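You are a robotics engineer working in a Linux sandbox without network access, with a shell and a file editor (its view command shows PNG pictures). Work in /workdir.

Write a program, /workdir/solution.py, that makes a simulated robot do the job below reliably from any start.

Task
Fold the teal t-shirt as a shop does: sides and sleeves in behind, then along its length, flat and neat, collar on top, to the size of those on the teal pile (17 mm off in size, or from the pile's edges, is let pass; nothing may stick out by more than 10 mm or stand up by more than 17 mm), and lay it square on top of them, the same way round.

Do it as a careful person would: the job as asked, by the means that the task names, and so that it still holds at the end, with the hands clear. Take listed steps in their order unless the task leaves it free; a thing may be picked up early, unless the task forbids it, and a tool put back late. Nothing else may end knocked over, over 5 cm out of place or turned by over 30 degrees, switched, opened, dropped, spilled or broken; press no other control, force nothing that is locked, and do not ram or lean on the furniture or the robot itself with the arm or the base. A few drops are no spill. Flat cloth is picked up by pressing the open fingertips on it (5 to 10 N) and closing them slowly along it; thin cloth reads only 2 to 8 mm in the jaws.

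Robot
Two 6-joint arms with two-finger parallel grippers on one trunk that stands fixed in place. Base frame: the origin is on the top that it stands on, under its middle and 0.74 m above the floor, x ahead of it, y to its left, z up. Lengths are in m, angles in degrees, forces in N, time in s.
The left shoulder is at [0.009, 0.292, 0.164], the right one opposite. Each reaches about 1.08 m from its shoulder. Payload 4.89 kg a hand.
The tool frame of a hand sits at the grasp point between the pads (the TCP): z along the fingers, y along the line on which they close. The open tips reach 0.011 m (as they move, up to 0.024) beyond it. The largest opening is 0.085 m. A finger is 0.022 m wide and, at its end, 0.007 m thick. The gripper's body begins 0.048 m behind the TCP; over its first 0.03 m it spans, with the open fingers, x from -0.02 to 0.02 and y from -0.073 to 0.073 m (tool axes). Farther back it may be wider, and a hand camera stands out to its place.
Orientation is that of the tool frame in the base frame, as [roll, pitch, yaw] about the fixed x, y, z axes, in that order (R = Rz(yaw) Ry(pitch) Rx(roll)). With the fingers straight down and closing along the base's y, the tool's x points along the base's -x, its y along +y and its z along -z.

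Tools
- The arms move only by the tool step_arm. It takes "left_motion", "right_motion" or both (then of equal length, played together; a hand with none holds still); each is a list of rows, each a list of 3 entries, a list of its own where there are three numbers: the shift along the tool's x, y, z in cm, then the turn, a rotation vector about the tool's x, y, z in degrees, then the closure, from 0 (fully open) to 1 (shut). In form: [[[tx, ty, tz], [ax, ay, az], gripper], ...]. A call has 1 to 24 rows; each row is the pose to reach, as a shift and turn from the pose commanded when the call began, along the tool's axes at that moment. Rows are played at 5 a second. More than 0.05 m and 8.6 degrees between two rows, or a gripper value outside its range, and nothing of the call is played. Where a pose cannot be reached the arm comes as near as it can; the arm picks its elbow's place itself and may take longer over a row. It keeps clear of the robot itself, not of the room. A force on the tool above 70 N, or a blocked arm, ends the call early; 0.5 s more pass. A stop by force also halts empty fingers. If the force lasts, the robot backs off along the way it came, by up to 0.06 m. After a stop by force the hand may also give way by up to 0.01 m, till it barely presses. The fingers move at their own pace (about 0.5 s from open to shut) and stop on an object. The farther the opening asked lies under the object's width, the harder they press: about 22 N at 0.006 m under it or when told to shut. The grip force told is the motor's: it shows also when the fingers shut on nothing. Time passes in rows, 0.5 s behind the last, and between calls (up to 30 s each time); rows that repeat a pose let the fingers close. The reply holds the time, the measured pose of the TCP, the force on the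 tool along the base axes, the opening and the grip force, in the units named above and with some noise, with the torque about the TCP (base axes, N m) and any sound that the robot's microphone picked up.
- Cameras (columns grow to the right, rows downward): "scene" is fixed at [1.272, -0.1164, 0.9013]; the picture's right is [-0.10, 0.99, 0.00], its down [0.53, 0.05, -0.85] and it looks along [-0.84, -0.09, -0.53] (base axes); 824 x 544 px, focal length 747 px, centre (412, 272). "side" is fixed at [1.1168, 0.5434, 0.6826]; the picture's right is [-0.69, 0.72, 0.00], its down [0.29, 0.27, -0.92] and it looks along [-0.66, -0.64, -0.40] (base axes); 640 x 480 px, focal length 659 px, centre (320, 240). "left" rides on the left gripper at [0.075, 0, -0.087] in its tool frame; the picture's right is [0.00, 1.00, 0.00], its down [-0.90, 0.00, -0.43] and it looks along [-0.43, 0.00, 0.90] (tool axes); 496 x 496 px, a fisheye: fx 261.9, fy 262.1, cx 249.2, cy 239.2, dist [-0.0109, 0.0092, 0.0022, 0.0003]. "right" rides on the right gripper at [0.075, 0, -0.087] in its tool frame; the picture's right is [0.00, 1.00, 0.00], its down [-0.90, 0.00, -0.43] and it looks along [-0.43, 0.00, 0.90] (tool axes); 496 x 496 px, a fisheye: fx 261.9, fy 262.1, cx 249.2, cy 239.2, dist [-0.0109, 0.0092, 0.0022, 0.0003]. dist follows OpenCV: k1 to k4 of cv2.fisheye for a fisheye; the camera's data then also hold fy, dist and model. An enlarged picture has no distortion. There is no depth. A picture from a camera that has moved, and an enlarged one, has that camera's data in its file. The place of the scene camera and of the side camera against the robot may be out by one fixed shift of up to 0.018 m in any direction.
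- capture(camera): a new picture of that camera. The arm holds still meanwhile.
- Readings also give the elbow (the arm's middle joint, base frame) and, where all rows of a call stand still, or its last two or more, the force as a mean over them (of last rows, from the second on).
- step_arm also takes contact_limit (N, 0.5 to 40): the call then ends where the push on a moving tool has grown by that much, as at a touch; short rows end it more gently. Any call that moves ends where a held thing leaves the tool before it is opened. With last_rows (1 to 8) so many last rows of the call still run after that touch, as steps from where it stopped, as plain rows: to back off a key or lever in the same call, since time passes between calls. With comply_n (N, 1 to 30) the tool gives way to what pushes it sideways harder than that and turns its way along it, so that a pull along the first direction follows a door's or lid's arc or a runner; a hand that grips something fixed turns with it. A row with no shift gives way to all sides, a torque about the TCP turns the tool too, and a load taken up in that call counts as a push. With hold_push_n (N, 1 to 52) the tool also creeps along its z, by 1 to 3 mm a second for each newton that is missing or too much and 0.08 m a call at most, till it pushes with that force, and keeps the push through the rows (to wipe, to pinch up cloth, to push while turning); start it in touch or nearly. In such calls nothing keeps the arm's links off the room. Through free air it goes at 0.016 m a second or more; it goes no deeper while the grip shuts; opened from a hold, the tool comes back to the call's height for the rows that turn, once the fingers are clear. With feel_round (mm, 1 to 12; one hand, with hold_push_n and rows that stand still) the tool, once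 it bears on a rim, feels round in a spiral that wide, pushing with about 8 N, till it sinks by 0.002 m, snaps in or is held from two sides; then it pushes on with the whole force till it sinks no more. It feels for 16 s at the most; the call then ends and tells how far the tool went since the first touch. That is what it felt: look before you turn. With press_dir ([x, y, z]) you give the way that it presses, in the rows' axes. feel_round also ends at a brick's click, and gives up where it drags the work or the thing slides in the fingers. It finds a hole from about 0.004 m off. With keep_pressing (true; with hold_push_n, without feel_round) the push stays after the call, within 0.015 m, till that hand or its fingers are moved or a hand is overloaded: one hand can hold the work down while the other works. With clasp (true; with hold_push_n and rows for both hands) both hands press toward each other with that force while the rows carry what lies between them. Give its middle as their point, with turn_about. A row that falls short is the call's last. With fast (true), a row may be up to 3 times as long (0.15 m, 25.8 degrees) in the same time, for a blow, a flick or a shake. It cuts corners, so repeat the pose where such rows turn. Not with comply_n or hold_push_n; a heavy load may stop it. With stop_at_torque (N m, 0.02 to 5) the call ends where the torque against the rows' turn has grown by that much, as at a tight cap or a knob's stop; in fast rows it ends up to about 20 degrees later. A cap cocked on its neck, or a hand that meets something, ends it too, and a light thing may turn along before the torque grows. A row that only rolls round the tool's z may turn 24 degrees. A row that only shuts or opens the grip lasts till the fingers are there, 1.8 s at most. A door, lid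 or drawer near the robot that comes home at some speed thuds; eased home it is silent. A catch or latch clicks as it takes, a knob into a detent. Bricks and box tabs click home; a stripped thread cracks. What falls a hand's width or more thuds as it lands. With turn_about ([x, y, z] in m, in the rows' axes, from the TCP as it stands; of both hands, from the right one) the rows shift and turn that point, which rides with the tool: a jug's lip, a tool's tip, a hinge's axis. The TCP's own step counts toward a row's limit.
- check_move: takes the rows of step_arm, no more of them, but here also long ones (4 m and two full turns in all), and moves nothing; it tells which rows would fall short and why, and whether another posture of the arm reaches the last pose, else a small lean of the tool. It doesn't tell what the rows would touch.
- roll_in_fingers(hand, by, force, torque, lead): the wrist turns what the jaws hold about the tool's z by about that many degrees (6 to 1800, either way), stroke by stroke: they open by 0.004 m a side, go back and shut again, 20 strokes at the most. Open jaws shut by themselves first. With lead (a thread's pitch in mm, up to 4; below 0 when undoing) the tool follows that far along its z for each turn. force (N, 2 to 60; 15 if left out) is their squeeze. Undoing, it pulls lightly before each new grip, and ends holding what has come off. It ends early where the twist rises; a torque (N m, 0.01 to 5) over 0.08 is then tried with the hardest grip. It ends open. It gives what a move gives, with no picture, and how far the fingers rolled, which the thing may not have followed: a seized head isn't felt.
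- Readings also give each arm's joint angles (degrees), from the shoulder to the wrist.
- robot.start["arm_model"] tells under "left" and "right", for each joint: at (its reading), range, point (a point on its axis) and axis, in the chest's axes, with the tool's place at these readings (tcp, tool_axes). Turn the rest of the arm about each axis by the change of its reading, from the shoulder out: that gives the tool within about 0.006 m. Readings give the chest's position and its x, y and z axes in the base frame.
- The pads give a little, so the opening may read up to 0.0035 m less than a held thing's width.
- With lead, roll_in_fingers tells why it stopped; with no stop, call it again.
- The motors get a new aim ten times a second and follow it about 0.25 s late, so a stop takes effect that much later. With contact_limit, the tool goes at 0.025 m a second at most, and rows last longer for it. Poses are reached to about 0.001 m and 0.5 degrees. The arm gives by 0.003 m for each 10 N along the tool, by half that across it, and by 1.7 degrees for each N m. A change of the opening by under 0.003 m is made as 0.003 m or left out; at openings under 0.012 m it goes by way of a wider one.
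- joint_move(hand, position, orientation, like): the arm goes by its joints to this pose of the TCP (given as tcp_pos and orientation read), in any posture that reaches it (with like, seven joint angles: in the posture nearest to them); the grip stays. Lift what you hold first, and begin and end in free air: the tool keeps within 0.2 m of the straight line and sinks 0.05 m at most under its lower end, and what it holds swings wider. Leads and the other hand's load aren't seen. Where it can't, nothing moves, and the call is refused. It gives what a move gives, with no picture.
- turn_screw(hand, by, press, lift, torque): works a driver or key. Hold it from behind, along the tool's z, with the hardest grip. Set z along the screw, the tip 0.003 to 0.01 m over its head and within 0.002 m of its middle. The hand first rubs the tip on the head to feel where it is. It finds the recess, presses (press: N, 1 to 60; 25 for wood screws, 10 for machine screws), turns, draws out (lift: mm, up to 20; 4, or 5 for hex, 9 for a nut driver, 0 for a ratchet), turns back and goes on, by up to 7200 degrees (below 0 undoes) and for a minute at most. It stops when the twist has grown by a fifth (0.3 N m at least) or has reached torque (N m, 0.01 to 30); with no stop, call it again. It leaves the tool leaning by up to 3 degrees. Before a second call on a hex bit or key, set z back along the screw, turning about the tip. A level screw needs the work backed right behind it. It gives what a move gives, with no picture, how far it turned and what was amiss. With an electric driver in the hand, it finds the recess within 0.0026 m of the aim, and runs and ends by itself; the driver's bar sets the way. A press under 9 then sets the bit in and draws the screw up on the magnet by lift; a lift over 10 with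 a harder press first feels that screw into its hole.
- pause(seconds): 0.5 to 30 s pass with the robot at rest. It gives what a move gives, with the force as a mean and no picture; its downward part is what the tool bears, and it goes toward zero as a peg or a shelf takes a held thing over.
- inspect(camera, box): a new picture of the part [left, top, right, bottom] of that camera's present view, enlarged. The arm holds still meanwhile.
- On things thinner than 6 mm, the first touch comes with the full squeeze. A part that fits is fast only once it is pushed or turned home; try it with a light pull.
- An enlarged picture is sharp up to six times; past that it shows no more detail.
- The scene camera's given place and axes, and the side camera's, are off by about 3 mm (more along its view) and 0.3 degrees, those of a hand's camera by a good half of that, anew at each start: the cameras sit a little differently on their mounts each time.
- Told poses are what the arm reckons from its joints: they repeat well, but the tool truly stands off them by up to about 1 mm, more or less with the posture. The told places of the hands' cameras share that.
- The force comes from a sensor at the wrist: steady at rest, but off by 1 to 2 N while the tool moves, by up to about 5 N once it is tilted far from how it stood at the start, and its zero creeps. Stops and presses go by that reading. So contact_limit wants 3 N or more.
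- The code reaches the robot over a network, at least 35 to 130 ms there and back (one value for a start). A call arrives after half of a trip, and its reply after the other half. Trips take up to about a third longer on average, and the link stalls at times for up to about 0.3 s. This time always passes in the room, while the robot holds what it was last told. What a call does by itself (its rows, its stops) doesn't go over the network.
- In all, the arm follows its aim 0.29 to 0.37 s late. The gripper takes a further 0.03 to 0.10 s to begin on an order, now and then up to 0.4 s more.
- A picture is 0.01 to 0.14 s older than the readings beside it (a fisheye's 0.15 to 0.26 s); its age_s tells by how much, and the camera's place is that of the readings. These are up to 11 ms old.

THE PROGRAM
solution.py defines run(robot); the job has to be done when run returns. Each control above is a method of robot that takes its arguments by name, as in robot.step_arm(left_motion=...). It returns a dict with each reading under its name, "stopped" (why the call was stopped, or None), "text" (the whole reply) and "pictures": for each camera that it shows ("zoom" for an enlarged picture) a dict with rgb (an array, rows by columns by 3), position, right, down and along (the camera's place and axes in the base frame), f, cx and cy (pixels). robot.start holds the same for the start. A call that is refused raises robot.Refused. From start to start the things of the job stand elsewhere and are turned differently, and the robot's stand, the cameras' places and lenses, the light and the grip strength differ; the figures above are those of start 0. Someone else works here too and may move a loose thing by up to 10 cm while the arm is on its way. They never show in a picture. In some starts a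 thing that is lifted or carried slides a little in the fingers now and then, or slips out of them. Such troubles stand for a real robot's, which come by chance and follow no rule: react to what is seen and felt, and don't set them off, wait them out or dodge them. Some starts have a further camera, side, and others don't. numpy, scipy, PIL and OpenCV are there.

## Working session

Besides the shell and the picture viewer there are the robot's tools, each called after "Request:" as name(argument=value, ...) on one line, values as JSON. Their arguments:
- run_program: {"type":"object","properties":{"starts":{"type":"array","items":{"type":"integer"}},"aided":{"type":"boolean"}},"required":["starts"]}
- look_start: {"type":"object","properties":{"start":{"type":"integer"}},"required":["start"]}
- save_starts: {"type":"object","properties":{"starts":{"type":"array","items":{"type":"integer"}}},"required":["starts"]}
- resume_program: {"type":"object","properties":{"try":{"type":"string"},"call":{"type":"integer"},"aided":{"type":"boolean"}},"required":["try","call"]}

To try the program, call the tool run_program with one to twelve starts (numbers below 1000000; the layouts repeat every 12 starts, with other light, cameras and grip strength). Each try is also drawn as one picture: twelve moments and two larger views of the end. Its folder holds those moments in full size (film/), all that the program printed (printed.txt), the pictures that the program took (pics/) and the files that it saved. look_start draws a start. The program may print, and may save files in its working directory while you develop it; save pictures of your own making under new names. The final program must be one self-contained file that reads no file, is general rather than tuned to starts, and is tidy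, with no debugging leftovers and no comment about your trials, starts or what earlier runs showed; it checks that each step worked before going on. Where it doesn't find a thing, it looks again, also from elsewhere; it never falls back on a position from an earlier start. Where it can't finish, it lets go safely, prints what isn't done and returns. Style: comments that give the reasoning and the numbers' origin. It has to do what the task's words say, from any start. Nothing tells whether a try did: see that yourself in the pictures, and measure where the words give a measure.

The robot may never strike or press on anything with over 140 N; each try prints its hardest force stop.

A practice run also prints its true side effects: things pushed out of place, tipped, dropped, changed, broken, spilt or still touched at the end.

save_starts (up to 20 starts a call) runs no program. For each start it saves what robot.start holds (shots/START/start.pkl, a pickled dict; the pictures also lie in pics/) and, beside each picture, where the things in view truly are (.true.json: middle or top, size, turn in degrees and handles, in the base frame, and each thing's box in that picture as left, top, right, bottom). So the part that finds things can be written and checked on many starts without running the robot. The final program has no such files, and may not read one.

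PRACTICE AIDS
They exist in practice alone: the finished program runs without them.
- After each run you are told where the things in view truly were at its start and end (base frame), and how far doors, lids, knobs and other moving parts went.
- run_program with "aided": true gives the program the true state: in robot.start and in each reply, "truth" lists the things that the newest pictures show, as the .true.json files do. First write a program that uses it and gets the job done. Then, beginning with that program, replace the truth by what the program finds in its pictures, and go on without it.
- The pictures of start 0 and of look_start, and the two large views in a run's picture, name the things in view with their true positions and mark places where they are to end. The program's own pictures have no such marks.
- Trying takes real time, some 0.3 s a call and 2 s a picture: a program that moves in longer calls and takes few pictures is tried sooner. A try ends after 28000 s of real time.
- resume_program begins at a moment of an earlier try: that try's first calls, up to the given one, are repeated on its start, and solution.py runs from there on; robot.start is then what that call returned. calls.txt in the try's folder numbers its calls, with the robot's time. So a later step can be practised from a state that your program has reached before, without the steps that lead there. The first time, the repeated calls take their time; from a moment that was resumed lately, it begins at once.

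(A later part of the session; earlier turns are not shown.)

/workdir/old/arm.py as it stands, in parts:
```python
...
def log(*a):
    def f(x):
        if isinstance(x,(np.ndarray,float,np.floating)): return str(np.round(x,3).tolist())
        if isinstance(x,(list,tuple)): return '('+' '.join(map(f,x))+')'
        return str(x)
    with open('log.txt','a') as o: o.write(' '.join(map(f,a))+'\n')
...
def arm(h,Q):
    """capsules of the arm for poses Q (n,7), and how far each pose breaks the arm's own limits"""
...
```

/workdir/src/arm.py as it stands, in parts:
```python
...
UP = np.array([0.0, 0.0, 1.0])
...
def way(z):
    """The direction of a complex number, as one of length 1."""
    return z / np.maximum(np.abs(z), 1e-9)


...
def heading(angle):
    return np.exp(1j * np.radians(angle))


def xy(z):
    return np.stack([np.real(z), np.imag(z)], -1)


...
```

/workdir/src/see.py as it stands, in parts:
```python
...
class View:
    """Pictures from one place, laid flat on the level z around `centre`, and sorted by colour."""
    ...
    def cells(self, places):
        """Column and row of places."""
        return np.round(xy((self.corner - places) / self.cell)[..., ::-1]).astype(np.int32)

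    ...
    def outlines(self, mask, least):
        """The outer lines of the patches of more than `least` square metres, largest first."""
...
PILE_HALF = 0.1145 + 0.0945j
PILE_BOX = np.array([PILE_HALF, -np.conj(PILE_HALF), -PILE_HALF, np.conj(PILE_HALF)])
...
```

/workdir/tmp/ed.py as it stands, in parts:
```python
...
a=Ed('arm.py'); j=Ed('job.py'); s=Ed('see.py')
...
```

View /workdir/tmp/a.png

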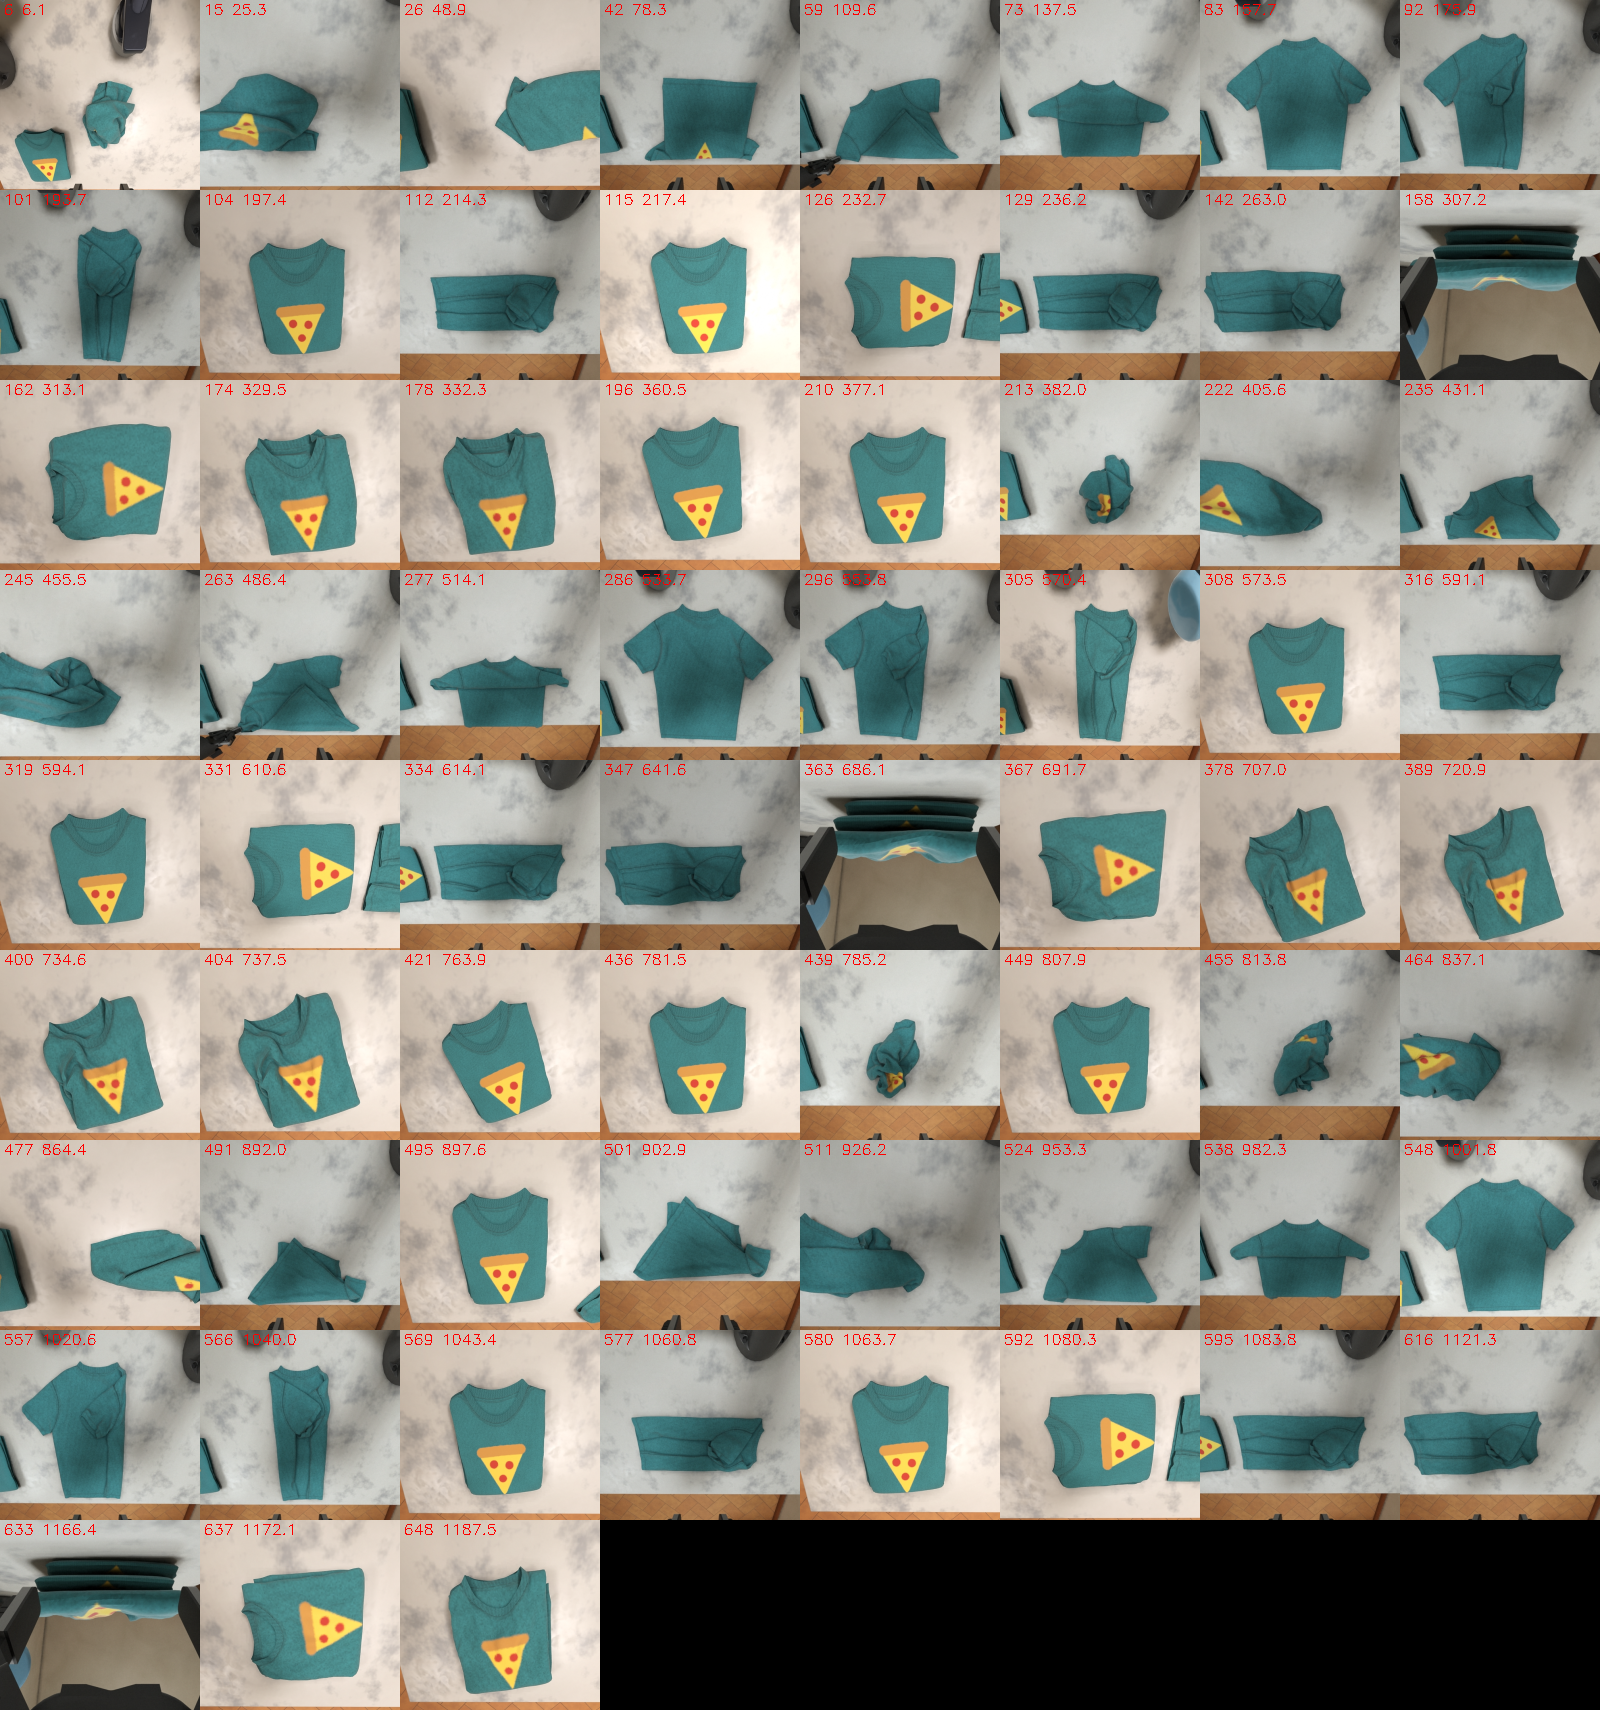

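View /workdir/tmp/b.png

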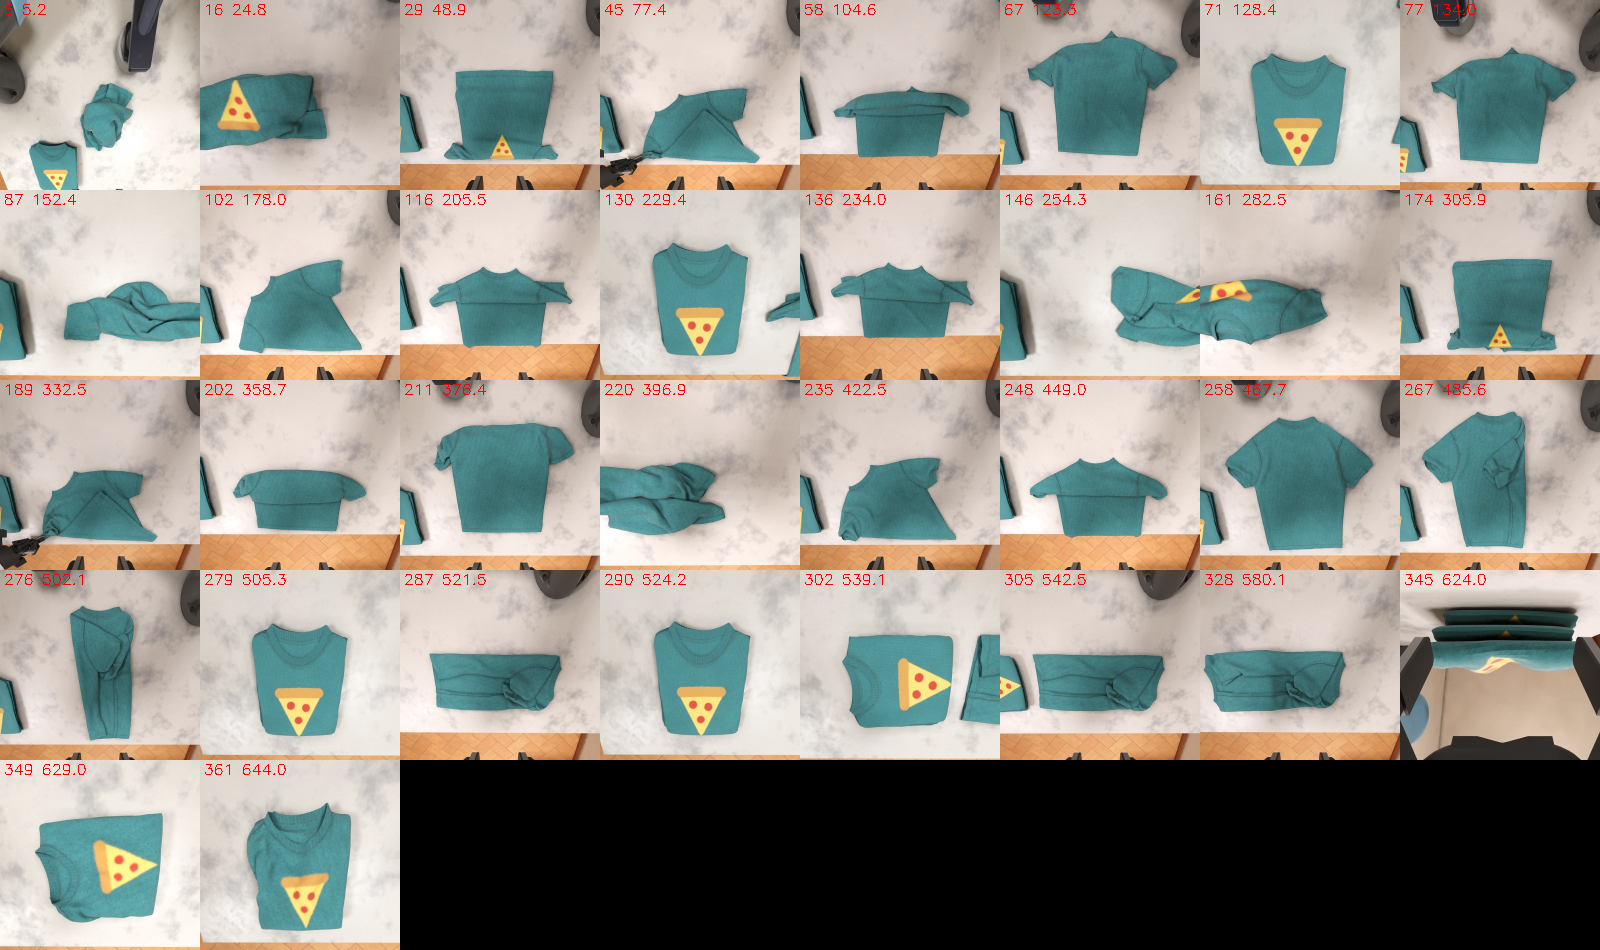

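View /workdir/tmp/c.png

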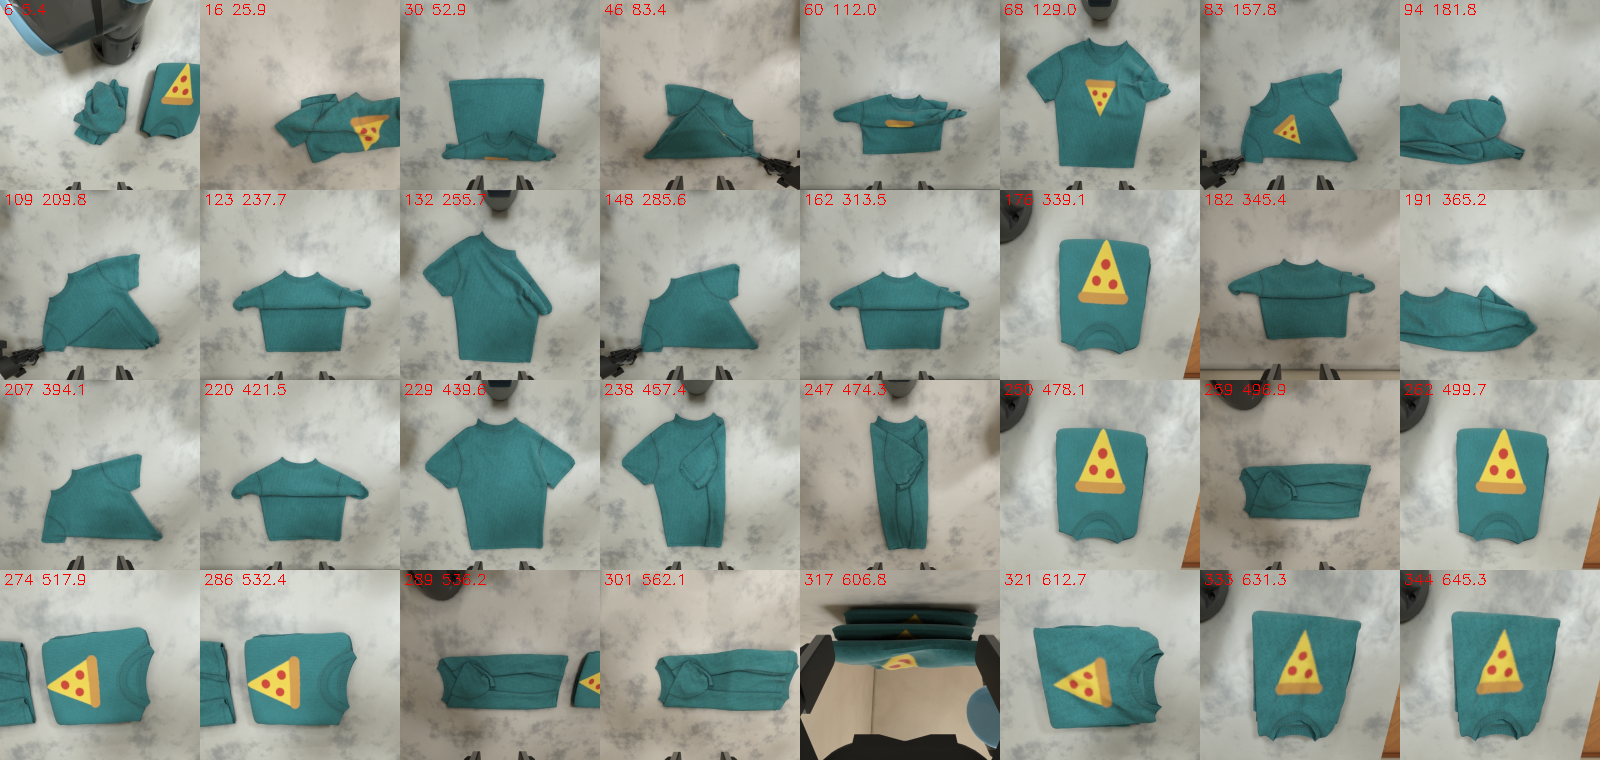

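```bash
cd /workdir && cat dev/x.sh; cat dev/keys.py | head -30; cat dev/var.py; cat > dev/lev.py <<'E'
import sys,glob,json,os,re
exec(open('/workdir/src/arm.py').read()); exec(open('/workdir/src/see.py').read())
def load(f):
    p=json.load(open(f)); p['rgb']=cv2.imread(f[:-4]+'png')[:,:,::-1].copy(); p['position']=np.array(p['position']); return p
ims=[]
for d in sorted(sum((glob.glob(p) for p in sys.argv[1:]),[])):
    fs=sorted(glob.glob(d+'/pics/*.json'),key=lambda f:int(os.path.basename(f).split('_')[0])); fs=[f for f in fs if 'true' not in f]
    tr=[l.split()[2] for l in open(d+'/log.txt') if l.startswith('HEIGHT')] if os.path.exists(d+'/log.txt') else []
    k=0
    for i in range(1,len(fs)):
        if 'zoom' not in fs[i]: continue
        j=json.load(open(fs[i]))
        if j['position'][2]<0.1:
            P=[load(fs[i-1]),load(fs[i])]; e=P[0]['position']; t=way(complex(*P[0]['along'][:2])); c=complex(*e[:2])+0.332*t
            fr=np.array([UP,[*xy(1j*t),0],[*xy(-t),0]])
            S=View([{**p,'position':fr@(p['position']-np.r_[xy(c),0]),**{k:fr@p[k] for k in('right','down','along')}} for p in P],0.0,0.03+0j,0.1+0.15j,0.0006)
            level=cv2.GaussianBlur(S.rgb.astype(np.float32),(0,0),0.8)+2; w=np.log(level[...,0]/level[...,2])
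            wall=w[(S.grid.real>0.085)&(S.grid.real<0.095)&(np.abs(S.grid.imag)<0.08)]
            h0=S.outlines(S.pale_teal,0.005)[0].real.max()
            m=(w>np.median(wall)+0.2)&(np.abs(S.grid.imag)<0.06)&(S.grid.real<h0+0.015)
            m=cv2.morphologyEx((S.pale_teal|m).astype(np.uint8),cv2.MORPH_CLOSE,np.ones((5,5)))
            L=S.outlines(m,0.005)[0]
            print(d[5:],'%.3f %.3f'%(h0,L.real.max()),tr[k] if k<len(tr) else '','wall %.2f..%.2f'%(np.median(wall),wall.max())); k+=1
            s=np.ascontiguousarray(S.rgb[:,:,::-1]); cv2.polylines(s,[S.cells(L)],True,(0,0,255),1); ims.append(s[50:150,50:450])
ims+=[0*ims[0]]*(-len(ims)%4)
cv2.imwrite('/workdir/tmp/a.png',np.vstack([np.hstack(ims[i:i+4]) for i in range(0,len(ims),4)]))
E
python3 dev/lev.py 'runs/042*' 'runs/043*' 'runs/044*'
```

```text
cd /workdir; cat dev/x0.py dev/g.py > dev/x1.py; sh dev/build.sh dev/x1.py; python3 -c "import solution"
KEYS={(0.39, -0.04, 0.35, 0.39, -0.49, 0.3): 219, (0.38, -0.06, 0.33, 0.38, -0.48, 0.37): 3, (0.39, 0.55, 0.36, 0.47, 0.01, 0.28): 256, (0.56, 0.05, 0.33, 0.64, -0.45, 0.28): 248, (0.55, 0.11, 0.33, 0.57, -0.33, 0.33): 251, (0.39, -0.0, 0.37, 0.41, -0.63, 0.3): 245, (0.54, 0.14, 0.29, 0.49, -0.28, 0.32): 212, (0.66, 0.1, 0.27, 0.58, -0.4, 0.37): 239, (0.64, 0.1, 0.28, 0.6, -0.36, 0.31): 227, (0.39, -0.03, 0.34, 0.45, -0.57, 0.33): 39, (0.55, 0.11, 0.29, 0.54, -0.33, 0.35): 23, (0.38, -0.08, 0.35, 0.41, -0.51, 0.35): 243, (0.55, 0.1, 0.32, 0.61, -0.37, 0.27): 230, (0.53, 0.19, 0.36, 0.54, -0.16, 0.36): 33, (0.39, -0.03, 0.35, 0.52, -0.59, 0.35): 233, (0.47, -0.07, 0.28, 0.49, -0.56, 0.3): 255, (0.55, 0.13, 0.32, 0.47, -0.38, 0.33): 8, (0.52, 0.2, 0.32, 0.52, -0.21, 0.27): 225, (0.39, -0.05, 0.3, 0.41, -0.52, 0.31): 231, (0.47, -0.09, 0.27, 0.42, -0.53, 0.27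): 5, (0.47, -0.09, 0.32, 0.37, -0.48, 0.28): 17, (0.64, 0.09, 0.29, 0.61, -0.35, 0.34): 35, (0.59, 0.31, 0.27, 0.57, -0.2, 0.35): 202, (0.64, 0.09, 0.27, 0.51, -0.33, 0.36): 204, (0.55, 0.09, 0.31, 0.61, -0.49, 0.32): 26, (0.56, -0.04, 0.34, 0.42, -0.44, 0.28): 207, (0.38, -0.05, 0.34, 0.42, -0.53, 0.27): 27, (0.5, 0.25, 0.28, 0.62, -0.28, 0.28): 213, (0.49, 0.26, 0.3, 0.53, -0.19, 0.32): 21, (0.55, 0.12, 0.31, 0.57, -0.39, 0.32): 217, (0.55, 0.1, 0.31, 0.53, -0.42, 0.28): 253, (0.56, 0.26, 0.3, 0.51, -0.24, 0.26): 9, (0.46, 0.1, 0.36, 0.54, -0.32, 0.32): 2, (0.5, 0.26, 0.32, 0.51, -0.24, 0.34): 210, (0.6, 0.16, 0.28, 0.53, -0.32, 0.28): 11, (0.55, 0.12, 0.26, 0.52, -0.33, 0.28): 25, (0.54, 0.14, 0.32, 0.68, -0.44, 0.28): 13, (0.52, 0.22, 0.35, 0.52, -0.2, 0.33): 6, (0.55, 0.1, 0.3, 0.53, -0.41, 0.35): 203, (0.44, 0.51, 0.33, 0.39, 0.02, 0.36): 211, (0.56, 0.07, 0.31, 0.52, -0.39, 0.35): 14, (0.52, 0.21, 0.27, 0.5, -0.26, 0.26): 237, (0.42, 0.44, 0.36, 0.47, 0.01, 0.27): 19, (0.56, 0.06, 0.34, 0.56, -0.47, 0.26): 252, (0.5, 0.26, 0.37, 0.56, -0.29, 0.3): 201, (0.47, -0.03, 0.29, 0.34, -0.49, 0.36): 221, (0.52, 0.22, 0.37, 0.59, -0.27, 0.36): 249, (0.39, -0.01, 0.37, 0.41, -0.6, 0.33): 29, (0.37, 0.48, 0.31, 0.47, 0.0, 0.34): 223, (0.55, 0.12, 0.35, 0.49, -0.38, 0.27): 205, (0.45, 0.51, 0.31, 0.38, 0.06, 0.3): 235, (0.52, 0.21, 0.34, 0.61, -0.24, 0.34): 30, (0.47, 0.56, 0.37, 0.39, 0.05, 0.36): 220, (0.64, 0.1, 0.28, 0.53, -0.36, 0.33): 200, (0.54, 0.15, 0.26, 0.65, -0.48, 0.27): 24, (0.55, 0.12, 0.31, 0.53, -0.41, 0.28): 218, (0.53, 0.18, 0.26, 0.56, -0.31, 0.27): 234, (0.44, 0.55, 0.3, 0.47, 0.02, 0.3): 244, (0.62, 0.19, 0.3, 0.61, -0.37, 0.37): 36, (0.55, 0.1, 0.29, 0.66, -0.37, 0.28): 215, (0.56, 0.07, 0.37, 0.49, -0.37, 0.35): 229, (0.69, 0.34, 0.26, 0.53, -0.18, 0.37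): 238, (0.56, -0.03, 0.32, 0.44, -0.53, 0.27): 257, (0.47, 0.08, 0.35, 0.47, -0.38, 0.37): 242, (0.64, 0.1, 0.26, 0.54, -0.41, 0.37): 236, (0.42, 0.59, 0.32, 0.39, 0.03, 0.37): 208, (0.4, 0.55, 0.3, 0.47, 0.05, 0.3): 7, (0.56, 0.08, 0.34, 0.58, -0.46, 0.35): 0, (0.39, -0.05, 0.34, 0.26, -0.29, 0.45): 209, (0.44, 0.59, 0.33, 0.38, 0.07, 0.28): 31, (0.47, 0.08, 0.36, 0.64, -0.36, 0.31): 254, (0.53, 0.17, 0.36, 0.52, -0.21, 0.37): 22, (0.52, 0.2, 0.33, 0.53, -0.18, 0.37): 226, (0.53, 0.17, 0.28, 0.53, -0.28, 0.32): 222, (0.54, 0.16, 0.27, 0.64, -0.46, 0.32): 20, (0.55, 0.28, 0.35, 0.52, -0.21, 0.27): 10, (0.58, 0.16, 0.34, 0.5, -0.35, 0.31): 206, (0.5, 0.25, 0.35, 0.6, -0.3, 0.33): 18, (0.56, -0.05, 0.32, 0.4, -0.51, 0.3): 15, (0.44, 0.52, 0.3, 0.39, 0.05, 0.34): 259, (0.6, 0.13, 0.26, 0.52, -0.37, 0.28): 32, (0.56, 0.08, 0.33, 0.58, -0.41, 0.33): 216, (0.56, 0.25, 0.36, 0.53, -0.19, 0.34): 246, (0.35, 0.5, 0.28, 0.47, 0.03, 0.26): 232, (0.55, 0.13, 0.3, 0.53, -0.42, 0.36): 37, (0.64, 0.1, 0.27, 0.58, -0.43, 0.36): 12, (0.42, 0.5, 0.28, 0.47, 0.0, 0.26): 16, (0.53, 0.18, 0.33, 0.53, -0.18, 0.32): 250, (0.53, 0.59, 0.3, 0.39, 0.04, 0.35): 4, (0.59, 0.21, 0.31, 0.6, -0.24, 0.28): 214, (0.55, 0.28, 0.35, 0.63, -0.32, 0.3): 258, (0.55, 0.09, 0.35, 0.49, -0.28, 0.29): 38, (0.54, 0.15, 0.37, 0.62, -0.49, 0.35): 224, (0.46, 0.1, 0.37, 0.58, -0.35, 0.29): 228, (0.47, 0.08, 0.35, 0.56, -0.37, 0.29): 1, (0.55, 0.12, 0.33, 0.59, -0.42, 0.33): 240, (0.48, 0.53, 0.34, 0.39, 0.03, 0.34): 28, (0.42, 0.45, 0.31, 0.47, 0.05, 0.3): 247, (0.64, 0.1, 0.27, 0.63, -0.42, 0.27): 241, (0.65, 0.29, 0.3, 0.63, -0.35, 0.28): 34}
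def start_no(robot):
    p=np.array(robot.start['left_tcp_pos']+robot.start['right_tcp_pos']); k=min(KEYS,key=lambda k:np.abs(p-k).max())
    return KEYS[k] if np.abs(p-k).max()<0.008 else -1
def variants(robot):
    return dict(until=620)
def inject(name): pass
042_start202 0.074 0.074 (0.077) wall 0.36..0.41
042_start203 0.072 0.072 (0.071) wall 0.27..0.32
042_start204 0.077 0.077 (0.076) wall 0.27..0.34
042_start204 0.075 0.075 (0.073) wall 0.26..0.31
042_start206 0.073 0.073 (0.074) wall 0.34..0.41
042_start206 0.072 0.072 (0.073) wall 0.34..0.41
042_start207 0.075 0.075 (0.075) wall 0.44..0.50
042_start207 0.073 0.073 (0.075) wall 0.44..0.52
042_start208 0.070 0.072 (0.072) wall 0.28..0.35
042_start208 0.073 0.073 (0.073) wall 0.28..0.36
042_start209 0.070 0.070 (0.070) wall 0.43..0.51
042_start210 0.077 0.077 (0.078) wall 0.38..0.44
042_start210 0.071 0.071 (0.071) wall 0.38..0.43
042_start211 0.075 0.075 (0.076) wall 0.22..0.28
042_start212 0.069 0.069 (0.070) wall 0.31..0.36
042_start213 0.072 0.072 (0.075) wall 0.33..0.43
042_start213 0.073 0.073 (0.074) wall 0.33..0.42
043_start205 0.068 0.068 (0.072) wall 0.28..0.33
043_start214 0.076 0.076 (0.076) wall 0.35..0.40
043_start215 0.071 0.071 (0.074) wall 0.35..0.39
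043_start216 0.069 0.072 (0.075) wall 0.35..0.41
043_start217 0.072 0.072 (0.076) wall 0.28..0.34
043_start218 0.074 0.074 (0.075) wall 0.28..0.36
043_start219 0.074 0.075 (0.076) wall 0.44..0.52
043_start220 0.074 0.074 (0.074) wall 0.31..0.41
043_start220 0.073 0.073 (0.074) wall 0.31..0.41
043_start221 0.071 0.071 (0.072) wall 0.35..0.42
043_start222 0.086 0.086 (0.087) wall 0.28..0.32
043_start222 0.086 0.086 (0.087) wall 0.27..0.32
043_start222 0.069 0.069 (0.069) wall 0.27..0.32
043_start223 0.072 0.072 (0.073) wall 0.39..0.49
043_start224 0.069 0.069 (0.071) wall 0.44..0.51
044_start1008 0.072 0.072  wall 0.30..0.35
044_start1009 0.073 0.073  wall 0.32..0.37
044_start1009 0.076 0.076  wall 0.31..0.36
044_start1009 0.073 0.073  wall 0.31..0.36
044_start1010 0.073 0.073  wall 0.28..0.34
044_start1011 0.076 0.076  wall 0.34..0.40
044_start1012 0.070 0.071  wall 0.31..0.39
044_start1013 0.071 0.071  wall 0.36..0.45
044_start1014 0.071 0.071  wall 0.31..0.35
044_start1015 0.072 0.072  wall 0.32..0.40
044_start1016 0.073 0.073  wall 0.28..0.33
044_start1017 0.077 0.077  wall 0.45..0.52
044_start1018 0.069 0.069  wall 0.30..0.35
044_start1019 0.075 0.075  wall 0.35..0.42
```

View /workdir/tmp/a.png

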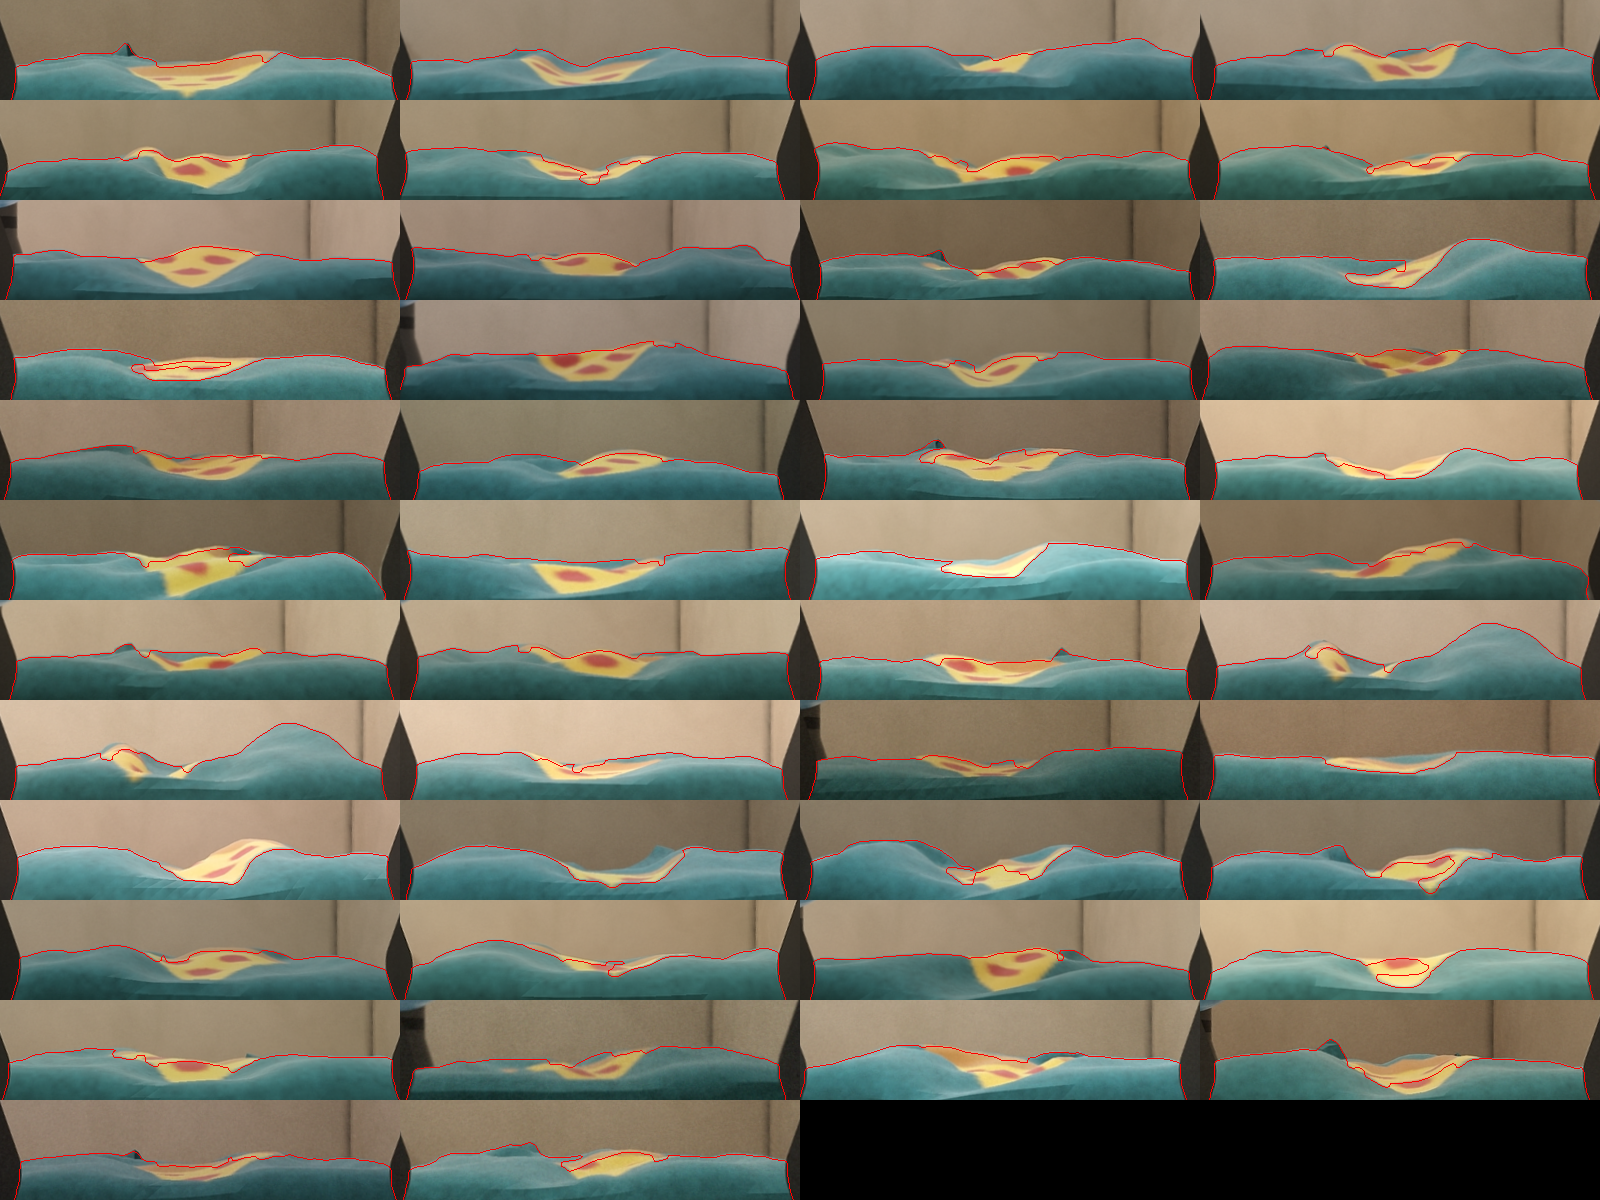

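```bash
cd /workdir && python3 - <<'E'
t=open('dev/lev.py').read()
t=t.replace("m=(w>np.median(wall)+0.2)&(np.abs(S.grid.imag)<0.06)&(S.grid.real<h0+0.015)",
"mid=np.abs(S.grid.imag)<0.07; m=mid&(S.rgb>1.08*np.percentile(S.rgb[mid&(np.abs(S.grid.real-0.095)<0.005)],98,axis=0))[...,:2].any(-1)&(S.grid.real<0.09)")
t=t.replace("m=cv2.morphologyEx((S.pale_teal|m).astype(np.uint8),cv2.MORPH_CLOSE,np.ones((5,5)))","m=S.pale_teal|m")
open('dev/lev.py','w').write(t)
E
python3 dev/lev.py 'runs/042*' 'runs/043*' 'runs/044*' | cut -c1-36 | paste - - 
```

```text
042_start202 0.074 0.074 (0.077) wal	042_start203 0.072 0.072 (0.071) wal
042_start204 0.077 0.077 (0.076) wal	042_start204 0.075 0.075 (0.073) wal
042_start206 0.073 0.073 (0.074) wal	042_start206 0.072 0.072 (0.073) wal
042_start207 0.075 0.075 (0.075) wal	042_start207 0.073 0.073 (0.075) wal
042_start208 0.070 0.072 (0.072) wal	042_start208 0.073 0.073 (0.073) wal
042_start209 0.070 0.070 (0.070) wal	042_start210 0.077 0.077 (0.078) wal
042_start210 0.071 0.071 (0.071) wal	042_start211 0.075 0.075 (0.076) wal
042_start212 0.069 0.069 (0.070) wal	042_start213 0.072 0.072 (0.075) wal
042_start213 0.073 0.073 (0.074) wal	043_start205 0.068 0.071 (0.072) wal
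043_start214 0.076 0.076 (0.076) wal	043_start215 0.071 0.071 (0.074) wal
043_start216 0.069 0.073 (0.075) wal	043_start217 0.072 0.072 (0.076) wal
043_start218 0.074 0.075 (0.075) wal	043_start219 0.074 0.077 (0.076) wal
043_start220 0.074 0.074 (0.074) wal	043_start220 0.073 0.073 (0.074) wal
043_start221 0.071 0.071 (0.072) wal	043_start222 0.086 0.086 (0.087) wal
043_start222 0.086 0.086 (0.087) wal	043_start222 0.069 0.069 (0.069) wal
043_start223 0.072 0.072 (0.073) wal	043_start224 0.069 0.069 (0.071) wal
044_start1008 0.072 0.077  wall 0.30	044_start1009 0.073 0.074  wall 0.32
044_start1009 0.076 0.076  wall 0.31	044_start1009 0.073 0.073  wall 0.31
044_start1010 0.073 0.073  wall 0.28	044_start1011 0.076 0.076  wall 0.34
044_start1012 0.070 0.071  wall 0.31	044_start1013 0.071 0.071  wall 0.36
044_start1014 0.071 0.071  wall 0.31	044_start1015 0.072 0.072  wall 0.32
044_start1016 0.073 0.073  wall 0.28	044_start1017 0.077 0.077  wall 0.45
044_start1018 0.069 0.069  wall 0.30	044_start1019 0.075 0.075  wall 0.35
```

View /workdir/tmp/a.png

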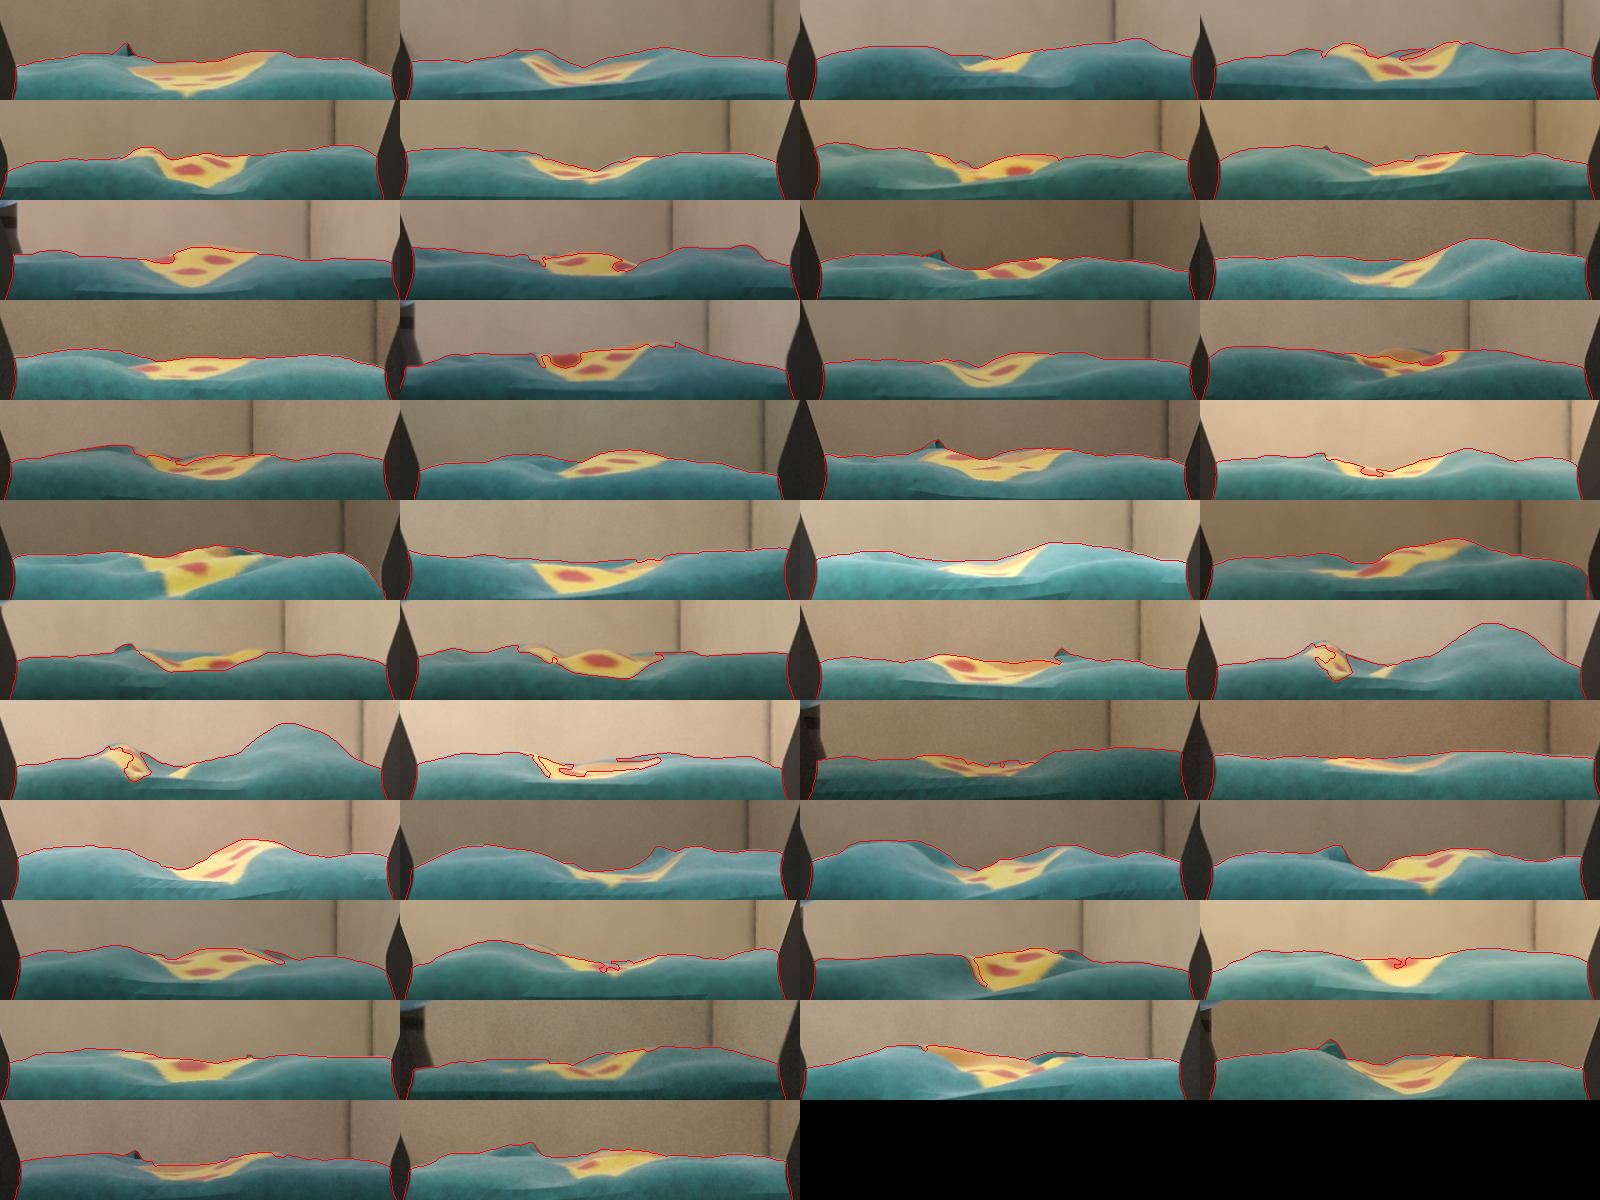

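```bash
cd /workdir && cat > dev/stick.py <<'E'
import sys,glob,json,os,re
exec(open('/workdir/src/arm.py').read()); exec(open('/workdir/src/see.py').read())
def load(f):
    p=json.load(open(f)); p['rgb']=cv2.imread(f[:-4]+'png')[:,:,::-1].copy(); p['position']=np.array(p['position']); return p
K={}
for a in "1008:0.385,-0.281,89 1009:0.385,-0.298,97 1010:0.305,-0.368,87 1011:0.365,-0.466,86 1012:0.256,0.621,-96 1013:0.316,-0.532,79 1014:0.28,-0.248,118 1015:0.269,0.652,-87 1016:0.374,-0.327,78 1017:0.22,0.226,-73 1018:0.291,-0.273,110 1019:0.375,-0.337,76".split():
    n,v=a.split(':'); x,y,yaw=map(float,v.split(',')); K['runs/044_start'+n]=complex(x,y),heading(yaw+90)
for d in sorted(glob.glob('runs/043*')):
    l=[l for l in open(d+'/log.txt') if l.startswith('pile')][-1].split(); K[d]=complex(l[1]),heading(float(l[2]))
ims=[]
for d,(m,r) in K.items():
    fs=sorted((f for f in glob.glob(d+'/pics/*.json') if 'true' not in f),key=lambda f:int(os.path.basename(f).split('_')[0]))
    i=max(i for i,f in enumerate(fs) if 'zoom' in f and 0.3<json.load(open(f))['position'][2]<0.45)
    P=[load(f) for f in fs[i-1:i+1]]
    V=View(P,0.058,m,0.24+0.24j); L=(V.outlines(V.cloth,0.01)[0]-m)/r; line=xy(L)
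    over=np.array([line.max(0),-line.min(0)])-xy(PILE_HALF)
    out=[]
    for o,h in((1j,0.09),(-1j,0.09),(-1,0.07)):
        q=L/o; e=q.real[(q.real>0.05)&(np.abs(q.imag)<h)]; out.append(q.real.max()-np.median(e))
    print(d[9:],'over',np.round(over.ravel()*1e3).astype(int),'stick',np.round(np.array(out)*1e3).astype(int))
    if '043' in d:
        fr=np.array([[*xy(r),0],[*xy(1j*r),0],UP]); Q=[{**p,'position':fr@(p['position']-np.r_[xy(m),0]),**{k:fr@p[k] for k in('right','down','along')}} for p in P]
        W=View(Q,0.058,0j,0.145+0.125j,0.0007); im=np.ascontiguousarray(W.rgb[:,:,::-1]); cv2.polylines(im,[W.cells(PILE_BOX)],True,(0,0,255),1); cv2.putText(im,d[-3:],(4,16),0,0.6,(0,0,255),2); ims.append(im)
cv2.imwrite('/workdir/tmp/a.png',np.vstack([np.hstack(ims[i:i+4]) for i in range(0,len(ims),4)]))
E
python3 dev/stick.py
```

```text
start1008 over [-2  6  2 -3] stick [11  3  1]
start1009 over [-14  -2   5   4] stick [4 3 1]
start1010 over [ 2  2 -1 -6] stick [4 2 1]
start1011 over [-8 -5  7  2] stick [4 2 2]
start1012 over [ 7 -2  0 -3] stick [2 3 2]
start1013 over [-6 -6  4 -2] stick [2 2 2]
start1014 over [ 5  5  4 -5] stick [3 4 1]
start1015 over [ 7 -7  1 -3] stick [3 2 3]
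start1016 over [ -4 -11   6  11] stick [1 4 1]
start1017 over [ 0 -4  6  8] stick [4 5 1]
start1018 over [-4  4  2 -2] stick [3 2 1]
start1019 over [ 2 -3 -2  1] stick [3 2 1]
start205 over [  9  44   5 108] stick [10 17  1]
start214 over [ 7  2 -2 -5] stick [1 2 1]
start215 over [-6 52 12 29] stick [9 6 1]
start216 over [ 9 -1 74 11] stick [3 4 5]
start217 over [-7  8  3 -3] stick [3 3 2]
start218 over [ 9 42 36 97] stick [ 3 13 21]
start219 over [12 49 11 97] stick [ 8 15  4]
start220 over [-1  6  3 -2] stick [3 8 4]
start221 over [42  7 83  4] stick [5 1 2]
start222 over [15 27 70 35] stick [ 2 18  9]
start223 over [  5  79  11 140] stick [15 16 11]
start224 over [ 3 -2 -1 -2] stick [1 5 1]
```

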